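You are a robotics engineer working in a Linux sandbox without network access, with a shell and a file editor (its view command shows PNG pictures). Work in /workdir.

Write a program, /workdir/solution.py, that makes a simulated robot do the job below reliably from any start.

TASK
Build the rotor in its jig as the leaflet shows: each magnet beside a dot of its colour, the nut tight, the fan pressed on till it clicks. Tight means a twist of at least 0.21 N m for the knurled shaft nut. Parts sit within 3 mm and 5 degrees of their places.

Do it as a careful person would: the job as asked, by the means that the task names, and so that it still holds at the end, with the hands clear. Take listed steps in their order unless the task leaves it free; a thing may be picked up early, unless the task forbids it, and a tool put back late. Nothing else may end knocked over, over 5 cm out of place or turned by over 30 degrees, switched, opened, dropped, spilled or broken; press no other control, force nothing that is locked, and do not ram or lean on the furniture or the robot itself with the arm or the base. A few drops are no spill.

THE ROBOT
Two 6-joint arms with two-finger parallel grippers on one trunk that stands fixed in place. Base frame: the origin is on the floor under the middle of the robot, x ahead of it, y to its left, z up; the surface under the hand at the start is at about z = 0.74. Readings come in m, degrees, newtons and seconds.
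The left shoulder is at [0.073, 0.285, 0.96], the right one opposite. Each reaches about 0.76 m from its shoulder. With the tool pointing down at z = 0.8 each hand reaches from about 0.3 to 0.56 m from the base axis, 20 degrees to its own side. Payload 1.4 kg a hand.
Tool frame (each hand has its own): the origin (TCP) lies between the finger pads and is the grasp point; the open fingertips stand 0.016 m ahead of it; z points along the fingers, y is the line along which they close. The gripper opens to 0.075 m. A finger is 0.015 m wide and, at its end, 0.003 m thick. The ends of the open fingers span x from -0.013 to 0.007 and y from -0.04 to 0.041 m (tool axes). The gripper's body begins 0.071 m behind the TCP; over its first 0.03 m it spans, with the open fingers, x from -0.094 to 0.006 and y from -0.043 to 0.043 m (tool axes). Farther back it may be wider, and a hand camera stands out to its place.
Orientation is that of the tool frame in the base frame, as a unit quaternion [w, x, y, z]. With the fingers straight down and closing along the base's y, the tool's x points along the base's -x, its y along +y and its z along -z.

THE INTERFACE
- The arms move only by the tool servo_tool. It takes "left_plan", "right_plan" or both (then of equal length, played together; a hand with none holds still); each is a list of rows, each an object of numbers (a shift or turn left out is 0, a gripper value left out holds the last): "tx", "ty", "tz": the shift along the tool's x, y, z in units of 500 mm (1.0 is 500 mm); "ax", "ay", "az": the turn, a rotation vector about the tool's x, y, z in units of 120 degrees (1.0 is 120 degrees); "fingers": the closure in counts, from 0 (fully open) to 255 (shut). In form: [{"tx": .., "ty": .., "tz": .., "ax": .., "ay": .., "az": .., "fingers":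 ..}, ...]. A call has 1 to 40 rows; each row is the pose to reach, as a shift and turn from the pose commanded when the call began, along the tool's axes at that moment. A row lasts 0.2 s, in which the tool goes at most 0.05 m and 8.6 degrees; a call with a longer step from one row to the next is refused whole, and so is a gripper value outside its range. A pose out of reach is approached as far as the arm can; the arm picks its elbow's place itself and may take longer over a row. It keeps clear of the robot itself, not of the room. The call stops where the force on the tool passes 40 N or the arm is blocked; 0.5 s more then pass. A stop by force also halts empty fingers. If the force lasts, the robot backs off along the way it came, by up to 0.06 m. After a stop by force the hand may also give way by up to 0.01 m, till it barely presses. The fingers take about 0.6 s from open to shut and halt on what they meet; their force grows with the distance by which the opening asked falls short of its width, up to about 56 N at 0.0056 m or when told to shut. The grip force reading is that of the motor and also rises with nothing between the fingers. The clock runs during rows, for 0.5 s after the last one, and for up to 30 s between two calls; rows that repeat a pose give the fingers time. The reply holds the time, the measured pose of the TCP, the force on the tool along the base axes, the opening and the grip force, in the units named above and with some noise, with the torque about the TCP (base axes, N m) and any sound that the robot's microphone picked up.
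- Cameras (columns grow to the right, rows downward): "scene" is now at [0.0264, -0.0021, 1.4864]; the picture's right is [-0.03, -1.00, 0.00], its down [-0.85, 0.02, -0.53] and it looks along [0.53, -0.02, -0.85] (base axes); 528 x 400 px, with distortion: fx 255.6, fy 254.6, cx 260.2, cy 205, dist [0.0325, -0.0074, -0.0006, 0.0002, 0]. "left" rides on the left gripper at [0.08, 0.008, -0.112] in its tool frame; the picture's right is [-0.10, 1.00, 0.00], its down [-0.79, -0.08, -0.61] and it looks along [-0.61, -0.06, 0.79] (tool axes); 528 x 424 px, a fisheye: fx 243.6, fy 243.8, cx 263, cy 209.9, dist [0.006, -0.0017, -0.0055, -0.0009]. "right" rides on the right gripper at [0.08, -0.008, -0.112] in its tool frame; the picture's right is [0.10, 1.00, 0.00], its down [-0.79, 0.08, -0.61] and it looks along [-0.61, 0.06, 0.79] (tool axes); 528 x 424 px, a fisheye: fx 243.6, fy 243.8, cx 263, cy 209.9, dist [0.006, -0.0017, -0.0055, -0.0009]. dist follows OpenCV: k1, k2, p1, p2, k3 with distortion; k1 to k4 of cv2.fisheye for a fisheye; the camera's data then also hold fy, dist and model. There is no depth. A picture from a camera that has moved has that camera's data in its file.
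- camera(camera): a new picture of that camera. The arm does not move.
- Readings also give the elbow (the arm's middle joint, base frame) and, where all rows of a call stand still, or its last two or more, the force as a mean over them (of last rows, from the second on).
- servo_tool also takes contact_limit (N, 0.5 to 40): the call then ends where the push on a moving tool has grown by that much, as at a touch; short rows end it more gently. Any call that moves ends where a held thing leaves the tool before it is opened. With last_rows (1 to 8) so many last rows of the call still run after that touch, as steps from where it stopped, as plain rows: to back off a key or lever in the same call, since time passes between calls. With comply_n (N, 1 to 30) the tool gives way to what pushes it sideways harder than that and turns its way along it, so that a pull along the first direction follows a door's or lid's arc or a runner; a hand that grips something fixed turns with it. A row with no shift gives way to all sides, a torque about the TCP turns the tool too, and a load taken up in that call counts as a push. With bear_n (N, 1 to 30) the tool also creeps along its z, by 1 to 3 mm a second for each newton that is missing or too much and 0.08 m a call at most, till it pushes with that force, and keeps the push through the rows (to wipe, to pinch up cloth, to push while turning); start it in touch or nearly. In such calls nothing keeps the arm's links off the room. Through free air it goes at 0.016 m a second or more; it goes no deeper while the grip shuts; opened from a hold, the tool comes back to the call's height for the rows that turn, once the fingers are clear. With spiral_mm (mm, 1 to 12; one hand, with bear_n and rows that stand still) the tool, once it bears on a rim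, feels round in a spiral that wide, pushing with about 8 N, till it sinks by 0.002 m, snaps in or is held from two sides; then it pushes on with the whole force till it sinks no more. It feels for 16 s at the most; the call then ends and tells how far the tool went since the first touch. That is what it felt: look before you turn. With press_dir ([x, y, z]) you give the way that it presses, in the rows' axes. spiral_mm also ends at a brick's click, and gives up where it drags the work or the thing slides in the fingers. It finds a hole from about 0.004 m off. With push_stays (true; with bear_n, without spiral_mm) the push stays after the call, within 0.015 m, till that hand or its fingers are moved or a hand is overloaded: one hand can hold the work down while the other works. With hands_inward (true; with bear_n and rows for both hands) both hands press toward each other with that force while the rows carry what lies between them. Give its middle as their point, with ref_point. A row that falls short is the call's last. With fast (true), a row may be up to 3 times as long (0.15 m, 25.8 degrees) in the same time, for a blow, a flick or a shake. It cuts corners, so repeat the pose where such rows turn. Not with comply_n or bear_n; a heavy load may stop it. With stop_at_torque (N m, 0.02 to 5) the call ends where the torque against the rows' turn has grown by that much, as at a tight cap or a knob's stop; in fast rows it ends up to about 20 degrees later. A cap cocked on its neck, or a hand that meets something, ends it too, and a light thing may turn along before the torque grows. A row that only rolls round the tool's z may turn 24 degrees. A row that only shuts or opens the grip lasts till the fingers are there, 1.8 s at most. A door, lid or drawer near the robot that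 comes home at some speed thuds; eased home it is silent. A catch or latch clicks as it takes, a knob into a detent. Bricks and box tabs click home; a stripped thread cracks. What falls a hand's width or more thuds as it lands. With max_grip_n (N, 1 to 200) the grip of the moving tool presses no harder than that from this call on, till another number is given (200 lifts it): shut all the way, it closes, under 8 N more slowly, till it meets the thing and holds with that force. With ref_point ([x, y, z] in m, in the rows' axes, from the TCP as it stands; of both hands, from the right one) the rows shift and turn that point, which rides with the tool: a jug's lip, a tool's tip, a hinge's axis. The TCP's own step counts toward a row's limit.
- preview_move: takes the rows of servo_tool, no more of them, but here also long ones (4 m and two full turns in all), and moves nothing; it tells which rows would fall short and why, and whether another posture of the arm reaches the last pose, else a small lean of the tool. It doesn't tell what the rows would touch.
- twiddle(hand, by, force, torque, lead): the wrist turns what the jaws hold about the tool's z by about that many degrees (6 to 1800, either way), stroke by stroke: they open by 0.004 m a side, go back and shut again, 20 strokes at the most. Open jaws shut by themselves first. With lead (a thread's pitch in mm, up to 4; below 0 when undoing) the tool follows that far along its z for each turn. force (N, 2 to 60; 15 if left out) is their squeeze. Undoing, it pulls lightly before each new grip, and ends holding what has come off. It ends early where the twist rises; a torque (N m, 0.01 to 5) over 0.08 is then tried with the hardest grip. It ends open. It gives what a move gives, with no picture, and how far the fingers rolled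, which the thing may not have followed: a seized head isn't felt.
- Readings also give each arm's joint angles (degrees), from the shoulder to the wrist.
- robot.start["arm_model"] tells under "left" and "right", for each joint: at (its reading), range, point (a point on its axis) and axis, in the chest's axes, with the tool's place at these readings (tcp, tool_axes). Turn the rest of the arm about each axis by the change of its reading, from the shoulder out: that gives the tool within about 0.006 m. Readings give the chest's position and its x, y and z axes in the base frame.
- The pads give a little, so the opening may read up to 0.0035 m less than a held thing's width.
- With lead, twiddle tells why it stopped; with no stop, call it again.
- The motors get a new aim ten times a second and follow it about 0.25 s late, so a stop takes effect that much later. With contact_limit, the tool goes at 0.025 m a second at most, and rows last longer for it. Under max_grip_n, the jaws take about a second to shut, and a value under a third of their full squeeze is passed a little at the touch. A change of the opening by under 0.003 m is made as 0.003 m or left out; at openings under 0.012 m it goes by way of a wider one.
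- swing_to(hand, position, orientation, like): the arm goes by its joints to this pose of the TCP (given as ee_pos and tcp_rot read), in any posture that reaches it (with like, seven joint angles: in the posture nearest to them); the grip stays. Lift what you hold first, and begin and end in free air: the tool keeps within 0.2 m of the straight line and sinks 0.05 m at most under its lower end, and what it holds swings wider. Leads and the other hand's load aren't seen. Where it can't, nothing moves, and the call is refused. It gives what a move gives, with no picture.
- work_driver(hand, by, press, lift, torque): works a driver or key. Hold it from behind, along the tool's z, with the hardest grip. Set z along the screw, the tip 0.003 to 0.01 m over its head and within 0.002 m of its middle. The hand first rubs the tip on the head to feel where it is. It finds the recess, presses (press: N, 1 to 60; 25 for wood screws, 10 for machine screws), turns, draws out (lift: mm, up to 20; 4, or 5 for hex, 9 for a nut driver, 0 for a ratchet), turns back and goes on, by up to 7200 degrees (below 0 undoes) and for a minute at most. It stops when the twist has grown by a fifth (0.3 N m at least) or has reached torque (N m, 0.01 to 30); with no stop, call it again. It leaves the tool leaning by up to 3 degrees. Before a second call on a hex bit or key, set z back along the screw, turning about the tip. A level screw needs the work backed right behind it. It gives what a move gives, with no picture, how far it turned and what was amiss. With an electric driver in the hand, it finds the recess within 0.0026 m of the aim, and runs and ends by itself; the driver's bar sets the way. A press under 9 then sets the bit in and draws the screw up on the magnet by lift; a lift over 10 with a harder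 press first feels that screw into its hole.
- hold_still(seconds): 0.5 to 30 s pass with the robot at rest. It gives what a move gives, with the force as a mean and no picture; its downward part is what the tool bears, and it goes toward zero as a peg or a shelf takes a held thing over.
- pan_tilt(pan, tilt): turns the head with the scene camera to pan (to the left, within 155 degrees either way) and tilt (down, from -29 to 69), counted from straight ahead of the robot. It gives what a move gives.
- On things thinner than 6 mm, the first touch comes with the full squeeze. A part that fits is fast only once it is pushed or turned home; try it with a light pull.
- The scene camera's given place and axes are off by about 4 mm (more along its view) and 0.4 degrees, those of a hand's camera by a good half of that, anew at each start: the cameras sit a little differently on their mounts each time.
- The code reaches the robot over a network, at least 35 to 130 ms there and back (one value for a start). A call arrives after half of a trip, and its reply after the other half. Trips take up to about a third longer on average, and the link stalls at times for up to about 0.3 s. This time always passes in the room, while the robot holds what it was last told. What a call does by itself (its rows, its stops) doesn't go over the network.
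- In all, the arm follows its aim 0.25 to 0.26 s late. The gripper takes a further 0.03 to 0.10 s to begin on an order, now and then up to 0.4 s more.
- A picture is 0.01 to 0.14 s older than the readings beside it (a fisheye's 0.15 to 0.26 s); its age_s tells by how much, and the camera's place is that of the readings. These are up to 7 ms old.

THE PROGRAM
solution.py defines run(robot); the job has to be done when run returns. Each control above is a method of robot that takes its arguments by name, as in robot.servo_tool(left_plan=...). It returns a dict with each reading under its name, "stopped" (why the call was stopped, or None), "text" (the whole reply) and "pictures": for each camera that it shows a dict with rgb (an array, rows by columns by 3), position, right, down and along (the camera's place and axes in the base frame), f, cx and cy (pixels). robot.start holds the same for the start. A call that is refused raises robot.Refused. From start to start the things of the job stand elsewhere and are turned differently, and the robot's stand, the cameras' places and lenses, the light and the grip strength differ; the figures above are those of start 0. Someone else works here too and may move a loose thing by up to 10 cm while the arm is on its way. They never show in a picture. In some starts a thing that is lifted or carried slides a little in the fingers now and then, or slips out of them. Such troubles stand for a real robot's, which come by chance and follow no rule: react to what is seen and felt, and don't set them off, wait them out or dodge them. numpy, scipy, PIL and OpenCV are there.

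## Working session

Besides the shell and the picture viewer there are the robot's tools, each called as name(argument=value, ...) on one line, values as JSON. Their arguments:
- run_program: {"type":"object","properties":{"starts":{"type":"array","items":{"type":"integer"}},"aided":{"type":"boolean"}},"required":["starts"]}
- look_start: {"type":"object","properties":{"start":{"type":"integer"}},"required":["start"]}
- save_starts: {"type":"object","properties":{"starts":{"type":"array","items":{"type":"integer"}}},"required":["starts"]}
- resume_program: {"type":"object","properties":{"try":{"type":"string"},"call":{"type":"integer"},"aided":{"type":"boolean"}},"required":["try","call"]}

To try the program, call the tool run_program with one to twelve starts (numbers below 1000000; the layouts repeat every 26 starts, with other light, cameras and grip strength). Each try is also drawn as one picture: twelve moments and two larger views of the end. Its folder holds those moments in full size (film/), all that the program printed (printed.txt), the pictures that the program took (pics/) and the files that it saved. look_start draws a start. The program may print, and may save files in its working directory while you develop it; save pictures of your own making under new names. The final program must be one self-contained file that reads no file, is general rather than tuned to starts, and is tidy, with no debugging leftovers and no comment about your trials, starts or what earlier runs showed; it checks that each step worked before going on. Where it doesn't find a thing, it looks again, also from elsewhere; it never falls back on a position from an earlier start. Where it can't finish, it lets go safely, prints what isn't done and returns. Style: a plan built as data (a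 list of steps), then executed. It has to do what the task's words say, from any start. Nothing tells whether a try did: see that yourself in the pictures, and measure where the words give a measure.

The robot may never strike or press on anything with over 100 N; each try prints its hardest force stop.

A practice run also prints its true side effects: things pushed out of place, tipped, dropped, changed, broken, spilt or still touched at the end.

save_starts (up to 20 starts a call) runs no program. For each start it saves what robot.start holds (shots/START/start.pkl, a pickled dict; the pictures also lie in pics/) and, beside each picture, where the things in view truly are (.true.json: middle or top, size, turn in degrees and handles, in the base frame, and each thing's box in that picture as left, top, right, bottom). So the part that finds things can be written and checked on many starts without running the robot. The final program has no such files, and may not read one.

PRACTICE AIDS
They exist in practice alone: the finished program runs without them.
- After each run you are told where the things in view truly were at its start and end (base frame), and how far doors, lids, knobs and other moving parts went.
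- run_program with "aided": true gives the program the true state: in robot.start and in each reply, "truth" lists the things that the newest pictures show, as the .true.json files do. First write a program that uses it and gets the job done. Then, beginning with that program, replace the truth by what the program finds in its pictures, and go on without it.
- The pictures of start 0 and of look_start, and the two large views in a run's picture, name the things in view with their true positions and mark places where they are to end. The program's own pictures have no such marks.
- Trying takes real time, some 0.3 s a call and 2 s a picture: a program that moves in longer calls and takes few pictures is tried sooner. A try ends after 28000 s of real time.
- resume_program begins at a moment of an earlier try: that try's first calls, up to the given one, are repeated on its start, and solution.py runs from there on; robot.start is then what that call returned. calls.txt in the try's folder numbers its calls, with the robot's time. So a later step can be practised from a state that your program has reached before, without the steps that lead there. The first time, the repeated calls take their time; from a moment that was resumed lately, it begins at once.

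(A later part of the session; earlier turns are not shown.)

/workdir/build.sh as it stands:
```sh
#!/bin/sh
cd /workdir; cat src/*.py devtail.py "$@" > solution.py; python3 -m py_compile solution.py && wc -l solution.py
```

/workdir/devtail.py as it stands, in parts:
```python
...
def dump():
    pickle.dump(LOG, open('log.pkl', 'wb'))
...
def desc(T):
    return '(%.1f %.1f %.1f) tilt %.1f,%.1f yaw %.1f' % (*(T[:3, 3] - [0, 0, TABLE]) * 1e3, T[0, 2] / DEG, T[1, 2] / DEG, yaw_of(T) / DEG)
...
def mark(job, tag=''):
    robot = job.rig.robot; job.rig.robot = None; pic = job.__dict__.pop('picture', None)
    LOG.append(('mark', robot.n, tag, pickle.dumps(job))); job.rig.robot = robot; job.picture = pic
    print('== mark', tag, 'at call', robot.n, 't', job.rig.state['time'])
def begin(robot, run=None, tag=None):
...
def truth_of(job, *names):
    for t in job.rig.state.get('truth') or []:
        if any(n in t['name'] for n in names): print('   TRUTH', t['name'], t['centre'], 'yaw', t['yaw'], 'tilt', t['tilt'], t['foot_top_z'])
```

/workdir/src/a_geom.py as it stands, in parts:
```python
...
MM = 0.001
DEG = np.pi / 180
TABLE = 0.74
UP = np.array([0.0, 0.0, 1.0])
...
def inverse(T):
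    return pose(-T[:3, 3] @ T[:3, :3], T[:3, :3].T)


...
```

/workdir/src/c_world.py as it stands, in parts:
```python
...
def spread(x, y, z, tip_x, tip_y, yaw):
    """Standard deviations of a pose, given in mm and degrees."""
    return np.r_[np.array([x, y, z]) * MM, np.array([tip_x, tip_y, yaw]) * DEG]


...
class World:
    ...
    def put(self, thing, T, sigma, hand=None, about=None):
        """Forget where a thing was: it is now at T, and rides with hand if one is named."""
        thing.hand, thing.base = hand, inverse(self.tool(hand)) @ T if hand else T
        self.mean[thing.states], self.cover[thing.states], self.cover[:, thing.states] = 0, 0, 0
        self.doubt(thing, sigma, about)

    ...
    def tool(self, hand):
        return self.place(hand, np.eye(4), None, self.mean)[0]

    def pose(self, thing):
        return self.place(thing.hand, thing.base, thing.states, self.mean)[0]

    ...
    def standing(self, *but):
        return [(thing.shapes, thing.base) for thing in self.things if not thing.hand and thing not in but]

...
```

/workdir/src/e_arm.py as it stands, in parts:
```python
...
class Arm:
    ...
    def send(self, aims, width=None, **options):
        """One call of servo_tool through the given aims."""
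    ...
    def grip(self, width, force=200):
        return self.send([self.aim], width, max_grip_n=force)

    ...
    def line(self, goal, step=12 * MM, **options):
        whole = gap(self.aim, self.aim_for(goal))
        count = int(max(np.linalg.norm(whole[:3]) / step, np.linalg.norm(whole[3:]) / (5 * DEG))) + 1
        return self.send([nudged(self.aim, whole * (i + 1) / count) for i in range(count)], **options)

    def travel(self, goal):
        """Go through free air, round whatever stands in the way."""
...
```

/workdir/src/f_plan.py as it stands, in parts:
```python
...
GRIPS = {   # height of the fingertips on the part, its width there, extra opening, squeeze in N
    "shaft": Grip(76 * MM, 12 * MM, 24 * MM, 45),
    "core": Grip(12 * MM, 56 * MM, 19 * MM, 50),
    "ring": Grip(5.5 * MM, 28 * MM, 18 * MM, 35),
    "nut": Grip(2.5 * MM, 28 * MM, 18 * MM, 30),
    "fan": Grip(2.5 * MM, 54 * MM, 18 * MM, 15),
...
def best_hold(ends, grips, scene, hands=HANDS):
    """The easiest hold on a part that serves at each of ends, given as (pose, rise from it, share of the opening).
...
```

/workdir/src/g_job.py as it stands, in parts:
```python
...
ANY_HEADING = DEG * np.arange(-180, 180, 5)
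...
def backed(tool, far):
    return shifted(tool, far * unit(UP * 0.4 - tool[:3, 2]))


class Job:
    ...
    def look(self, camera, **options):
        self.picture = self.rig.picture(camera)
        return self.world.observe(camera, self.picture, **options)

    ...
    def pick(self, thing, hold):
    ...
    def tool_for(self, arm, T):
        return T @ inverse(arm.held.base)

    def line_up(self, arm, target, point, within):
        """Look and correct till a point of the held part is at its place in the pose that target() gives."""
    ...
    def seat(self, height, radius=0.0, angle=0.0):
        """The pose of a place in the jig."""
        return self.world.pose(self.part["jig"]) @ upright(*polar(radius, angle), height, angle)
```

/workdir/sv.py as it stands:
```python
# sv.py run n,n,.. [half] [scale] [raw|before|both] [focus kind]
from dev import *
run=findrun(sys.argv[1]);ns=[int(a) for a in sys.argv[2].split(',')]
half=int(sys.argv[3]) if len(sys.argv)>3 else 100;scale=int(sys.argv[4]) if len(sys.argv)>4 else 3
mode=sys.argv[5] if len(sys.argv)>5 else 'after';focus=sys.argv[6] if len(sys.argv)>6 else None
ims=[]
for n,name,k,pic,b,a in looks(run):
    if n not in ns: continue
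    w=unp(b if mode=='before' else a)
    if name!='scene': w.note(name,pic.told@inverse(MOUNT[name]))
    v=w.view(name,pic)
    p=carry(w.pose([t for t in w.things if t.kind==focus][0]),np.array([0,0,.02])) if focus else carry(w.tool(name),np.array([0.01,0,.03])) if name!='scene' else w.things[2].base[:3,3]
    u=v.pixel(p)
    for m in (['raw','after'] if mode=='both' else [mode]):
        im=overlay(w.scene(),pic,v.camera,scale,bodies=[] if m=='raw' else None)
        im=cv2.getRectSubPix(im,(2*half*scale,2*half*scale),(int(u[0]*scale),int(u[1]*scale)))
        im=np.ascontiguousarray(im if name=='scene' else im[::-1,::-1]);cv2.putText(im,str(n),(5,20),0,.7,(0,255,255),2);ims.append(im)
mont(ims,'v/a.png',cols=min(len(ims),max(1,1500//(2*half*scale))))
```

View /workdir/v/a.png

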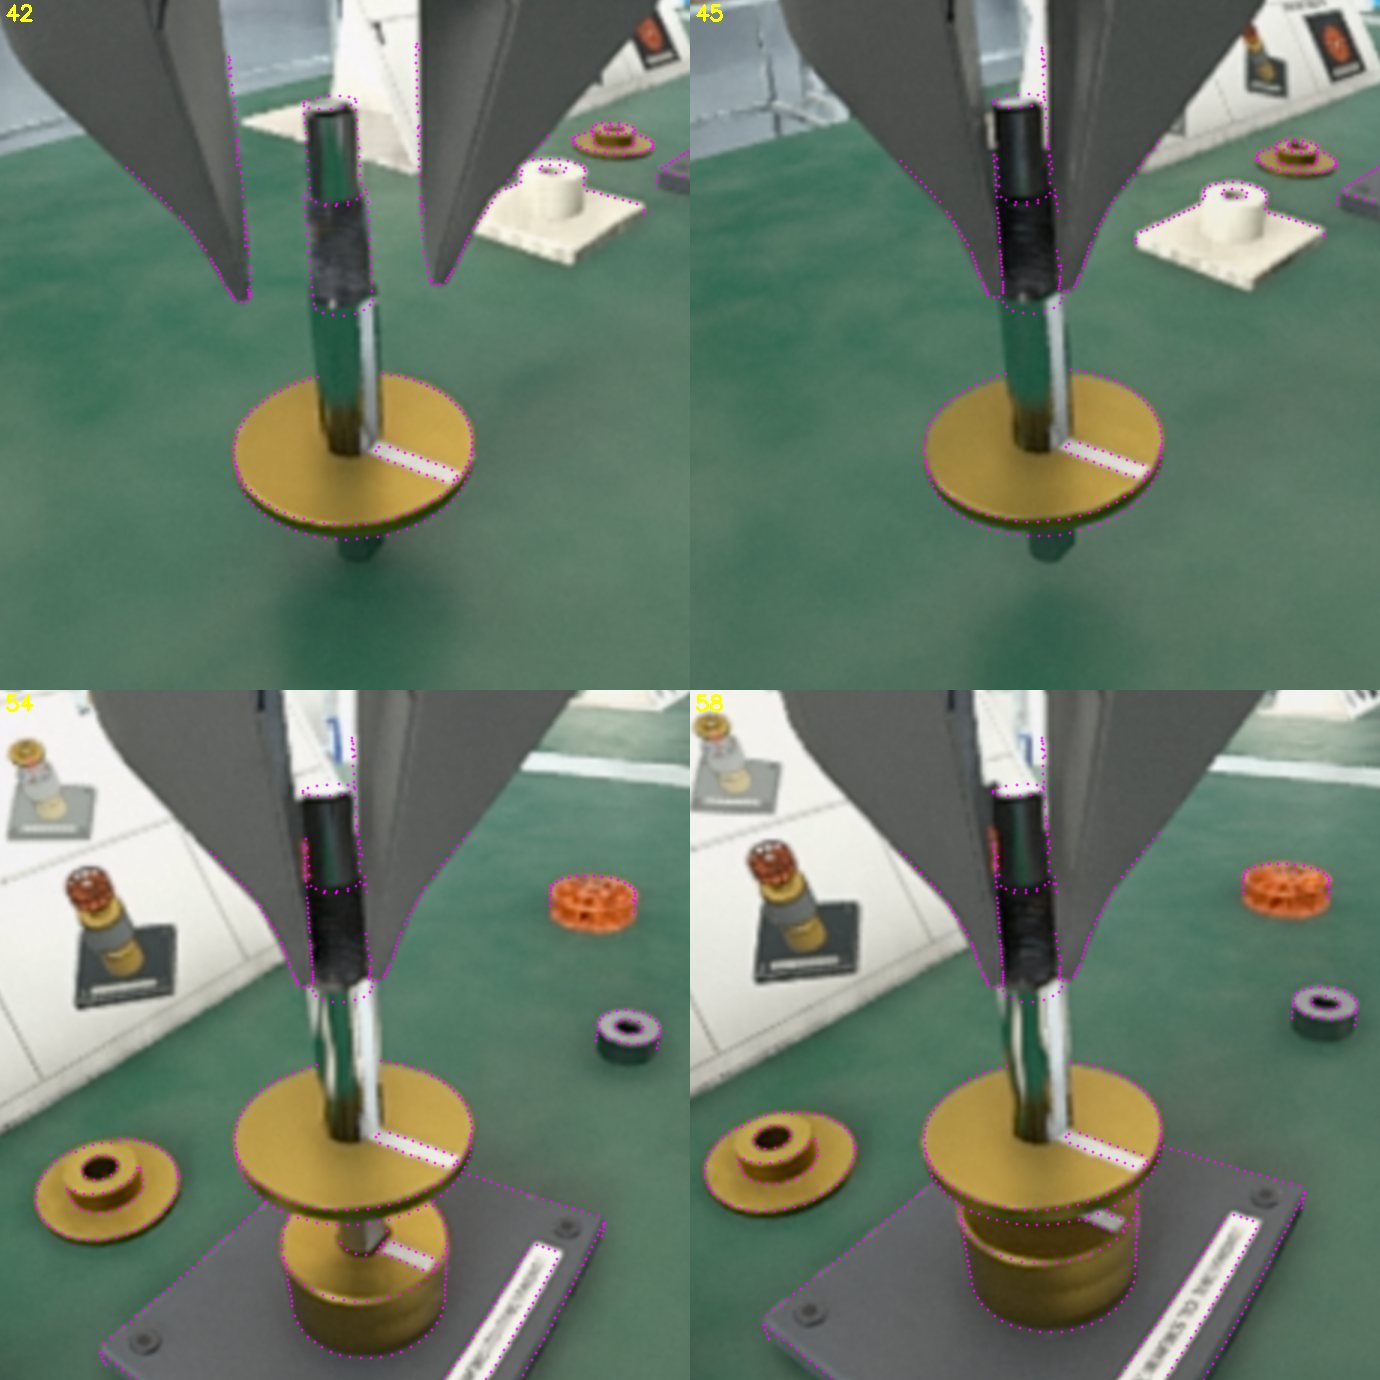

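```bash
cd /workdir && cat > x3.py <<'E'
def down(arm): return (arm.tool[:3,:3].T@-UP).tolist()
def rel(job,t): return desc(inverse(job.seat(-TABLE))@job.world.pose(t))
def run(robot):
    job=begin(robot,'012_start9','hover');w=job.world
    try:
        sh=job.part['shaft'];arm=job.arms['left']
        job.look('left');print(rel(job,sh));truth_of(job,'collared')
        print([t for t in job.rig.state['truth'] if 'collared' in t['name']])
        for z in (37,33,29,22,14,6):
            g=job.tool_for(arm,job.seat(z*MM))
            r=arm.line(g,3*MM,contact_limit=12);print(r['left_force'])
            job.look('left');print(z,rel(job,sh));truth_of(job,'collared')
            if r['stopped']: break
        T=w.pose(sh)
        arm.grip(30*MM);arm.held=None
        w.put(sh,job.seat(5.5*MM),spread(.7,.7,3,1,1,3))
        job.look('left');print(rel(job,sh));truth_of(job,'collared')
        arm.line(backed(arm.tool,.06));job.look('left');print(rel(job,sh));truth_of(job,'collared');mark(job,'shaft')
    except Exception: traceback.print_exc()
    dump()
E
./build.sh x3.py; sed -n 50,60p runs/012_start9/calls.txt | cut -c1-150
```

```text
1231 solution.py
50 78.4 s servo_tool
51 79.1 s servo_tool
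52 79.9 s servo_tool
53 80.7 s servo_tool
54 81.2 s camera
55 82.2 s servo_tool
56 82.9 s servo_tool
57 89.0 s servo_tool
58 89.7 s camera
```

resume_program(try="012_start9", call=56, aided=true)

```text
start 9: the program ran to its end; ended at 96 s after 13 calls; force stops 0; side effects: none; picture: runs/013_start9/film.png
truly, at the start (base frame, m): collared shaft middle [0.519, 0.345, 0.797], turned -77.0 degrees; slotted core middle [0.424, 0.107, 0.756], turned -126.0 degrees; brass end ring middle [0.643, 0.009, 0.747], turned -53.0 degrees; red magnet middle [0.394, -0.132, 0.761], turned -84.0 degrees; blue magnet middle [0.399, -0.179, 0.761], turned -84.0 degrees; red magnet middle [0.404, -0.225, 0.761], turned -84.0 degrees; blue magnet middle [0.442, -0.127, 0.761], turned -84.0 degrees; red magnet middle [0.447, -0.174, 0.761], turned -84.0 degrees; blue magnet middle [0.452, -0.22, 0.761], turned -84.0 degrees; knurled shaft nut middle [0.51, -0.173, 0.746], turned -123.0 degrees; cooling fan middle [0.57, -0.314, 0.747], turned 54.0 degrees; shaft holder middle [0.605, 0.14, 0.754], turned -90.0 degrees; magnet holder middle [0.423, -0.176, 0.747], turned -84.0 degrees
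truly, at the end (base frame, m): collared shaft middle [0.535, 0.0, 0.814], turned -90.0 degrees; slotted core middle [0.424, 0.107, 0.756], turned -126.0 degrees; brass end ring middle [0.643, 0.009, 0.747], turned -53.0 degrees; red magnet middle [0.394, -0.132, 0.761], turned -84.0 degrees; blue magnet middle [0.399, -0.179, 0.761], turned -84.0 degrees; red magnet middle [0.404, -0.225, 0.761], turned -84.0 degrees; blue magnet middle [0.442, -0.127, 0.761], turned -84.0 degrees; red magnet middle [0.447, -0.174, 0.761], turned -84.0 degrees; blue magnet middle [0.452, -0.22, 0.761], turned -84.0 degrees; knurled shaft nut middle [0.51, -0.173, 0.746], turned -123.0 degrees; cooling fan middle [0.57, -0.314, 0.747], turned 54.0 degrees; shaft holder middle [0.605, 0.14, 0.754], turned -90.0 degrees; magnet holder middle [0.423, -0.176, 0.747], turned -84.0 degrees; leaflet middle [0.802, -0.08, 0.873], turned -91.0 degrees
, -1.2, 3.0]
 #59 look left 0.1s [-0.55 -0.63 -0.62  0.02  0.06 -0.12] ho98 ji77 st97 fa95 sh66 ri98 nu90 re88 bl93 re84 bl80 re93 bl81 held shaft [-0.01  0.04 -0.02  0.11  0.07 -0.05]
37 (-0.5 1.4 37.8) tilt 0.1,-0.4 yaw -0.1
   TRUTH collared shaft [0.534, 0.002, 0.835] yaw -92.0 tilt 2 [0.777, 0.893]
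 #60 send l {'contact_limit': np.int64(12)} t 86.2 F [-2.0, 0.7, 4.8] M [0.18, 0.13, 0.02] w 11.0 g 38.4 None []
[-2.0, 0.7, 4.8]
 #61 look left 0.1s [-0.22 -0.9   1.22 -0.08 -0.1  -0.11] ho95 ji78 st100 fa100 sh66 ri97 nu90 re83 bl93 re92 bl85 re86 bl81 held shaft [-0.05  0.11 -0.01  0.12  0.08 -0.11]
33 (0.3 0.5 37.5) tilt -0.2,-0.0 yaw 0.0
   TRUTH collared shaft [0.534, 0.002, 0.835] yaw -92.0 tilt 2 [0.777, 0.893]
 #62 send l {'contact_limit': np.int64(12)} t 88.1 F [0.8, 0.0, -0.1] M [0.0, -0.1, 0.02] w 11.0 g 38.9 None []
[0.8, 0.0, -0.1]
 #63 look left 0.1s [-0.06 -0.31 -0.13 -0.03  0.01 -0.  ] ho95 ji75 st97 fa100 sh41 ri96 nu90 re88 bl88 re84 bl90 re88 bl81 held shaft [ 0. -0.  0. -0. -0.  0.]
29 (4.2 -4.6 30.8) tilt -0.8,1.0 yaw -0.1
   TRUTH collared shaft [0.537, -0.002, 0.828] yaw -94.0 tilt 3 [0.769, 0.887]
 #64 send l {'contact_limit': np.int64(12)} t 90.6 F [-3.4, 1.6, -1.2] M [-0.08, -0.1, 0.08] w 11.0 g 38.4 stopped in row 4 (left hand): the force on the tool changed by as much as was asked; the commanded pose now lies on the row's line, as far along as the tool got ["stopped in row 4 (left hand): the force on the tool changed by as much as was asked; the commanded pose now lies on the row's line, as far along as the tool got"]
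[-3.4, 1.6, -1.2]
 #65 look left 0.1s [ 0.26  0.9  -0.47  0.08  0.05  0.13] ho96 ji76 st97 fa100 sh43 ri93 nu93 re88 bl88 re84 bl90 re87 bl81 held shaft [-0.    0.01  0.    0.    0.    0.  ]
22 (3.8 -4.4 30.5) tilt -0.6,0.9 yaw 0.0
   TRUTH collared shaft [0.537, -0.002, 0.827] yaw -94.0 tilt 3 [0.769, 0.886]
 #66 send l {'max_grip_n': np.int64(200)} t 92.6 F [0.5, -0.5, -0.8] M [-0.01, 0.02, 0.0] w 29.9 g 0.1 None []
 #67 look left 0.2s [-0.2   0.38 -0.41  0.05  0.05  0.05] ho96 ji71 st97 fa100 sh63 ri94 nu93 re88 bl88 re76 bl85 re88 bl83
(0.6 -0.7 17.4) tilt -0.0,-0.4 yaw 0.9
   TRUTH collared shaft [0.535, 0.0, 0.814] yaw -90.0 tilt 0 [0.757, 0.871]
 #69 look left 0.1s [-0.52 -0.9  -1.26  0.03  0.09 -0.08] ho100 ji72 st100 sh62 ri96 nu92 re87 bl85 re85 bl80 re81 bl81
(0.6 -0.7 17.3) tilt -0.0,-0.3 yaw 0.7
   TRUTH collared shaft [0.535, 0.0, 0.814] yaw -90.0 tilt 0 [0.757, 0.871]
== mark shaft at call 69 t 95.2
```

```bash
cd /workdir && python3 sv.py 013 59,65,67,69 70 5 raw shaft; ls start0/pics; python3 - <<'E'
import json,glob
for f in sorted(glob.glob('/workdir/shots/9/pics/*.true.json'))[:1]:
    print(open(f).read()[:1500])
E
```

```text
000_left.json
000_left.png
000_right.json
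000_right.png
000_scene.json
000_scene.png
{"time_s": 0.0, "things": [{"name": "collared shaft", "centre": [0.519, 0.345, 0.797], "size": [0.054, 0.054, 0.114], "yaw": -77.0, "tilt": 0, "foot_top_z": [0.74, 0.854], "box": [390, 210, 426, 258]}, {"name": "slotted core", "centre": [0.424, 0.107, 0.756], "size": [0.056, 0.056, 0.032], "yaw": -126.0, "tilt": 0, "foot_top_z": [0.74, 0.772], "box": [254, 155, 293, 197]}, {"name": "brass end ring", "centre": [0.643, 0.009, 0.747], "size": [0.054, 0.054, 0.013], "yaw": -53.0, "tilt": 0, "foot_top_z": [0.74, 0.753], "box": [221, 255, 245, 272]}, {"name": "red magnet", "centre": [0.394, -0.132, 0.761], "size": [0.016, 0.005, 0.032], "yaw": -84.0, "tilt": 0, "foot_top_z": [0.745, 0.777], "box": [120, 169, 134, 180]}, {"name": "blue magnet", "centre": [0.399, -0.179, 0.761], "size": [0.016, 0.005, 0.032], "yaw": -84.0, "tilt": 0, "foot_top_z": [0.745, 0.777], "box": [101, 174, 115, 186]}, {"name": "red magnet", "centre": [0.404, -0.225, 0.761], "size": [0.016, 0.005, 0.032], "yaw": -84.0, "tilt": 0, "foot_top_z": [0.745, 0.777], "box": [85, 179, 98, 190]}, {"name": "blue magnet", "centre": [0.442, -0.127, 0.761], "size": [0.016, 0.005, 0.032], "yaw": -84.0, "tilt": 0, "foot_top_z": [0.745, 0.777], "box": [133, 192, 145, 203]}, {"name": "red magnet", "centre": [0.447, -0.174, 0.761], "size": [0.016, 0.005, 0.032], "yaw": -84.0, "tilt": 0, "foot_top_z": [0.745, 0.777], "box": [114, 196, 126, 206]}, {"name": "blue magnet", "centre": [0.452, -0.22, 0.761], "size": [0.016, 0.005, 0.03
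```

View /workdir/v/a.png

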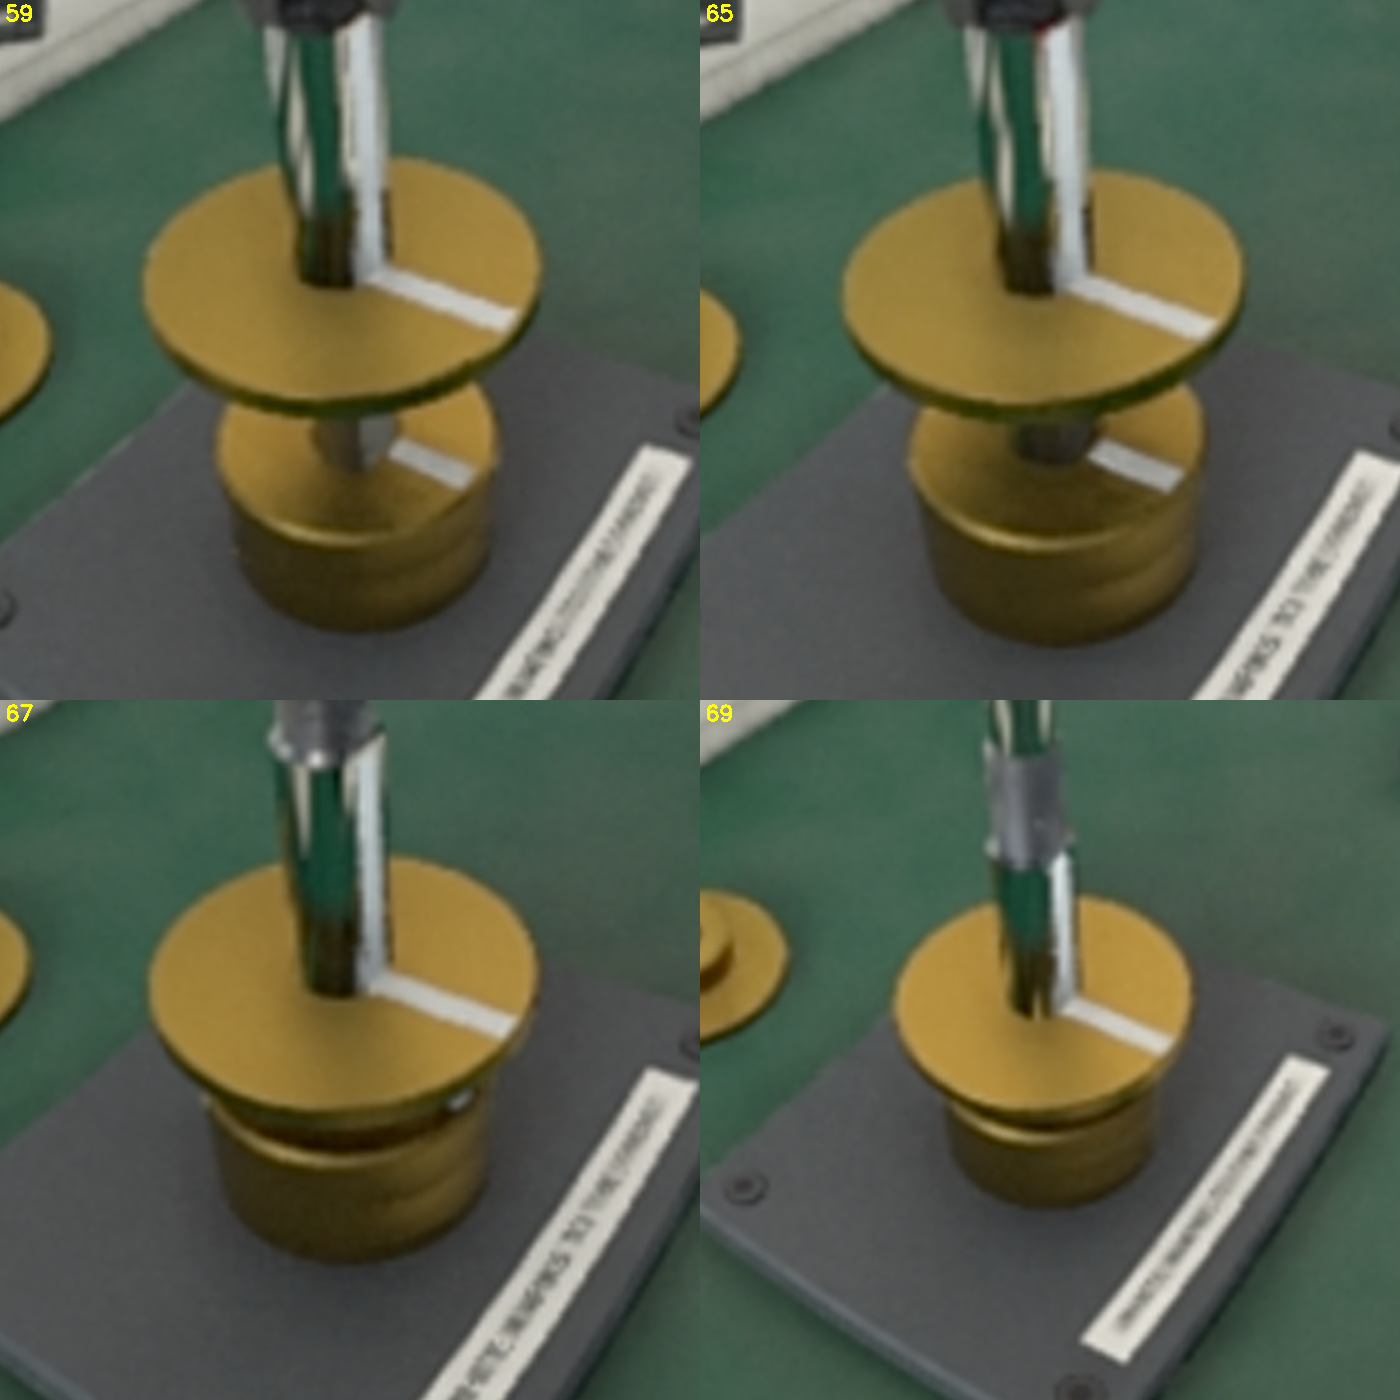

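```bash
cd /workdir && tail -3 runs/013_start9/calls.txt; head -3 runs/013_start9/calls.txt; cat >> devtail.py <<'E'
def down(arm): return (arm.tool[:3,:3].T@-UP).tolist()
def rel(job,t): return desc(inverse(job.seat(-TABLE))@job.world.pose(t))
E
cat > x3.py <<'E'
def run(robot):
    job=begin(robot,'013_start9','shaft');w=job.world
    try:
        co=job.part['core']
        hold=best_hold([(w.pose(co),.02,1),(job.seat(53.5*MM),.09,.4)],[(GRIPS['core'],ANY_HEADING)],w.standing(co));print(hold[:3],np.arccos(-hold.tool[2,2])/DEG)
        job.pick(co,hold);arm=job.arms[hold.hand];job.look(arm.hand);truth_of(job,'core');print(desc(w.pose(co)));mark(job,'picked')
        arm.travel(job.tool_for(arm,job.seat(146*MM)))
        job.line_up(arm,lambda:job.seat(135*MM),np.zeros(3),(.6*MM,1.5*MM,.7*DEG));mark(job,'hover')
        job.look(arm.hand);print(rel(job,co));truth_of(job,'core')
        for i in range(4):
            r=arm.send([arm.aim],bear_n=6,spiral_mm=4,press_dir=down(arm));job.look(arm.hand)
            print(rel(job,co));truth_of(job,'core','collared');mark(job,'s%d'%i)
            if w.pose(co)[2,3]<TABLE+58*MM: break
    except Exception: traceback.print_exc()
    dump()
E
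./build.sh x3.py
```

```text
67 93.2 s camera
68 95.2 s servo_tool
69 95.8 s camera
1 0.8 s servo_tool
2 1.6 s servo_tool
3 2.3 s swing_to
1228 solution.py
```

resume_program(try="013_start9", call=69, aided=true)

```text
start 9: the program ran to its end; ended at 185 s after 71 calls; force stops 0; side effects: mr core is still touched; picture: runs/014_start9/film.png
truly, at the start (base frame, m): collared shaft middle [0.519, 0.345, 0.797], turned -77.0 degrees; slotted core middle [0.424, 0.107, 0.756], turned -126.0 degrees; brass end ring middle [0.643, 0.009, 0.747], turned -53.0 degrees; red magnet middle [0.394, -0.132, 0.761], turned -84.0 degrees; blue magnet middle [0.399, -0.179, 0.761], turned -84.0 degrees; red magnet middle [0.404, -0.225, 0.761], turned -84.0 degrees; blue magnet middle [0.442, -0.127, 0.761], turned -84.0 degrees; red magnet middle [0.447, -0.174, 0.761], turned -84.0 degrees; blue magnet middle [0.452, -0.22, 0.761], turned -84.0 degrees; knurled shaft nut middle [0.51, -0.173, 0.746], turned -123.0 degrees; cooling fan middle [0.57, -0.314, 0.747], turned 54.0 degrees; shaft holder middle [0.605, 0.14, 0.754], turned -90.0 degrees; magnet holder middle [0.423, -0.176, 0.747], turned -84.0 degrees
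truly, at the end (base frame, m): collared shaft middle [0.534, 0.0, 0.814], turned -90.0 degrees; slotted core middle [0.534, 0.0, 0.811], turned -86.0 degrees; brass end ring middle [0.643, 0.009, 0.747], turned -53.0 degrees; red magnet middle [0.394, -0.132, 0.761], turned -84.0 degrees; blue magnet middle [0.399, -0.179, 0.761], turned -84.0 degrees; red magnet middle [0.404, -0.225, 0.761], turned -84.0 degrees; blue magnet middle [0.442, -0.127, 0.761], turned -84.0 degrees; red magnet middle [0.447, -0.174, 0.761], turned -84.0 degrees; blue magnet middle [0.452, -0.22, 0.761], turned -84.0 degrees; knurled shaft nut middle [0.51, -0.173, 0.746], turned -123.0 degrees; cooling fan middle [0.57, -0.314, 0.747], turned 54.0 degrees; shaft holder middle [0.605, 0.14, 0.754], turned -90.0 degrees; magnet holder middle [0.423, -0.176, 0.747], turned -84.0 degrees; leaflet middle [0.802, -0.08, 0.873], turned -91.0 degrees
5, -0.7, -0.2] M [0.01, -0.02, 0.02] w 75.1 g 0.0 None []
 #76 look right 0.2s [ 1.4  -3.89 -1.33 -1.01  0.13  0.17] ho81 ji64 st74 co84 ri61 nu88 re72 bl66 re73 bl38
 #78 look right 0.2s [-0.42 -1.55 -0.59 -0.43  0.04 -0.01] ho80 ji62 st79 co69 ri47 nu29 bl45 re50
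 #86 settle 8 calls True [-0.38 -0.63  0.96] [-0.07  0.11  0.4 ]
 #87 look right 0.1s [ 0.91 -2.11 -0.94 -0.14  0.16 -0.21] ho70 ji51 st66 co71 ri57 nu40 bl30 re47
 #88 send r {'max_grip_n': np.int64(50)} t 121.3 F [-2.3, -3.7, 1.0] M [0.04, -0.01, -0.01] w 55.4 g 50.0 None []
 #90 look right 0.1s [-1.01  0.61 -1.23  0.01  0.11  0.16] ho76 ji48 st65 co58 ri76 nu53 bl15 re56 bl40 held core [-0.2   0.22  0.42 -0.01 -0.16  0.12]
   TRUTH slotted core [0.419, 0.098, 0.764] yaw -127.0 tilt 2 [0.746, 0.781]
(419.7 93.1 8.1) tilt 1.4,1.4 yaw -36.5
== mark picked at call 90 t 122.7
 #94 look right 0.1s [-0.36 -0.85 -1.73 -0.21  0.19  0.04] ji76 st86 co11 sh78 ri90 held core [-0.   -0.    0.   -0.    0.01  0.  ]
 #104 settle 10 calls False [-1.2   3.67  4.45] [ 0.6  -0.64  0.21]
 #105 look right 0.1s [ 0.6   0.07  0.84  0.08 -0.14  0.01] ji77 st96 co12 sh57 ri96 held core [ 0.    0.    0.01  0.   -0.01 -0.  ]
 #115 settle 10 calls False [0.31 4.89 4.49] [ 0.67 -0.97  0.44]
 #116 look right 0.1s [-0.87  1.61  0.7   0.12  0.    0.18] ji78 st89 co10 sh76 ri89 held core [-0.   -0.   -0.01 -0.    0.01  0.  ]
 #126 settle 10 calls False [0.21 4.18 4.7 ] [ 0.71 -0.95  0.5 ]
 #127 look right 0.1s [-0.28  0.26 -0.04  0.    0.04  0.03] ji75 st86 co13 sh77 ri90 held core [-0.   -0.   -0.   -0.    0.01  0.  ]
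 #137 settle 10 calls False [0.4  3.56 4.87] [ 0.74 -0.99  0.33]
== mark hover at call 137 t 161.1
 #138 look right 0.1s [ 0.1  -0.18 -0.01 -0.03 -0.01 -0.02] ji78 st89 co12 sh76 ri92 held core [-0.   -0.   -0.   -0.    0.01  0.  ]
(-0.2 -3.6 129.8) tilt 1.1,0.8 yaw -0.3
   TRUTH slotted core [0.532, -0.004, 0.885] yaw -86.0 tilt 0 [0.869, 0.901]
 #139 send r {'bear_n': np.int64(6), 'spiral_mm': np.int64(4), 'press_dir': 1} t 184.2 F [-0.3, -1.2, -3.5] M [0.06, -0.07, -0.01] w 55.4 g 49.2 None ['the right tool went since the first touch: [-0.0012, 0.0007, -0.0001]']
 #140 look right 0.2s [ 1.96 -2.52  1.07 -0.12 -0.22 -0.28] ji74 st80 co11 sh3 ri90 held core [-0.01 -0.    0.01 -0.    0.01 -0.  ]
(2.7 1.8 55.6) tilt -1.5,0.0 yaw -0.3
   TRUTH collared shaft [0.534, 0.0, 0.814] yaw -90.0 tilt 1 [0.757, 0.872]
   TRUTH slotted core [0.534, 0.0, 0.811] yaw -86.0 tilt 1 [0.795, 0.828]
== mark s0 at call 140 t 184.2
```

```bash
cd /workdir && head -5 runs/014_start9/printed.txt; python3 sv.py 014 76,87,90,94,138,140 120 2 after
```

```text
(np.float64(0.7130893140476045), 'right', Grip(tips=0.012, width=0.056, room=0.019, force=50)) 32.50000000000002
 #73 send r {'max_grip_n': np.int64(200)} t 103.3 F [0.5, -0.7, -0.2] M [0.01, -0.02, 0.02] w 75.1 g 0.0 None []
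 #76 look right 0.2s [ 1.4  -3.89 -1.33 -1.01  0.13  0.17] ho81 ji64 st74 co84 ri61 nu88 re72 bl66 re73 bl38
 #78 look right 0.2s [-0.42 -1.55 -0.59 -0.43  0.04 -0.01] ho80 ji62 st79 co69 ri47 nu29 bl45 re50
 #86 settle 8 calls True [-0.38 -0.63  0.96] [-0.07  0.11  0.4 ]
```

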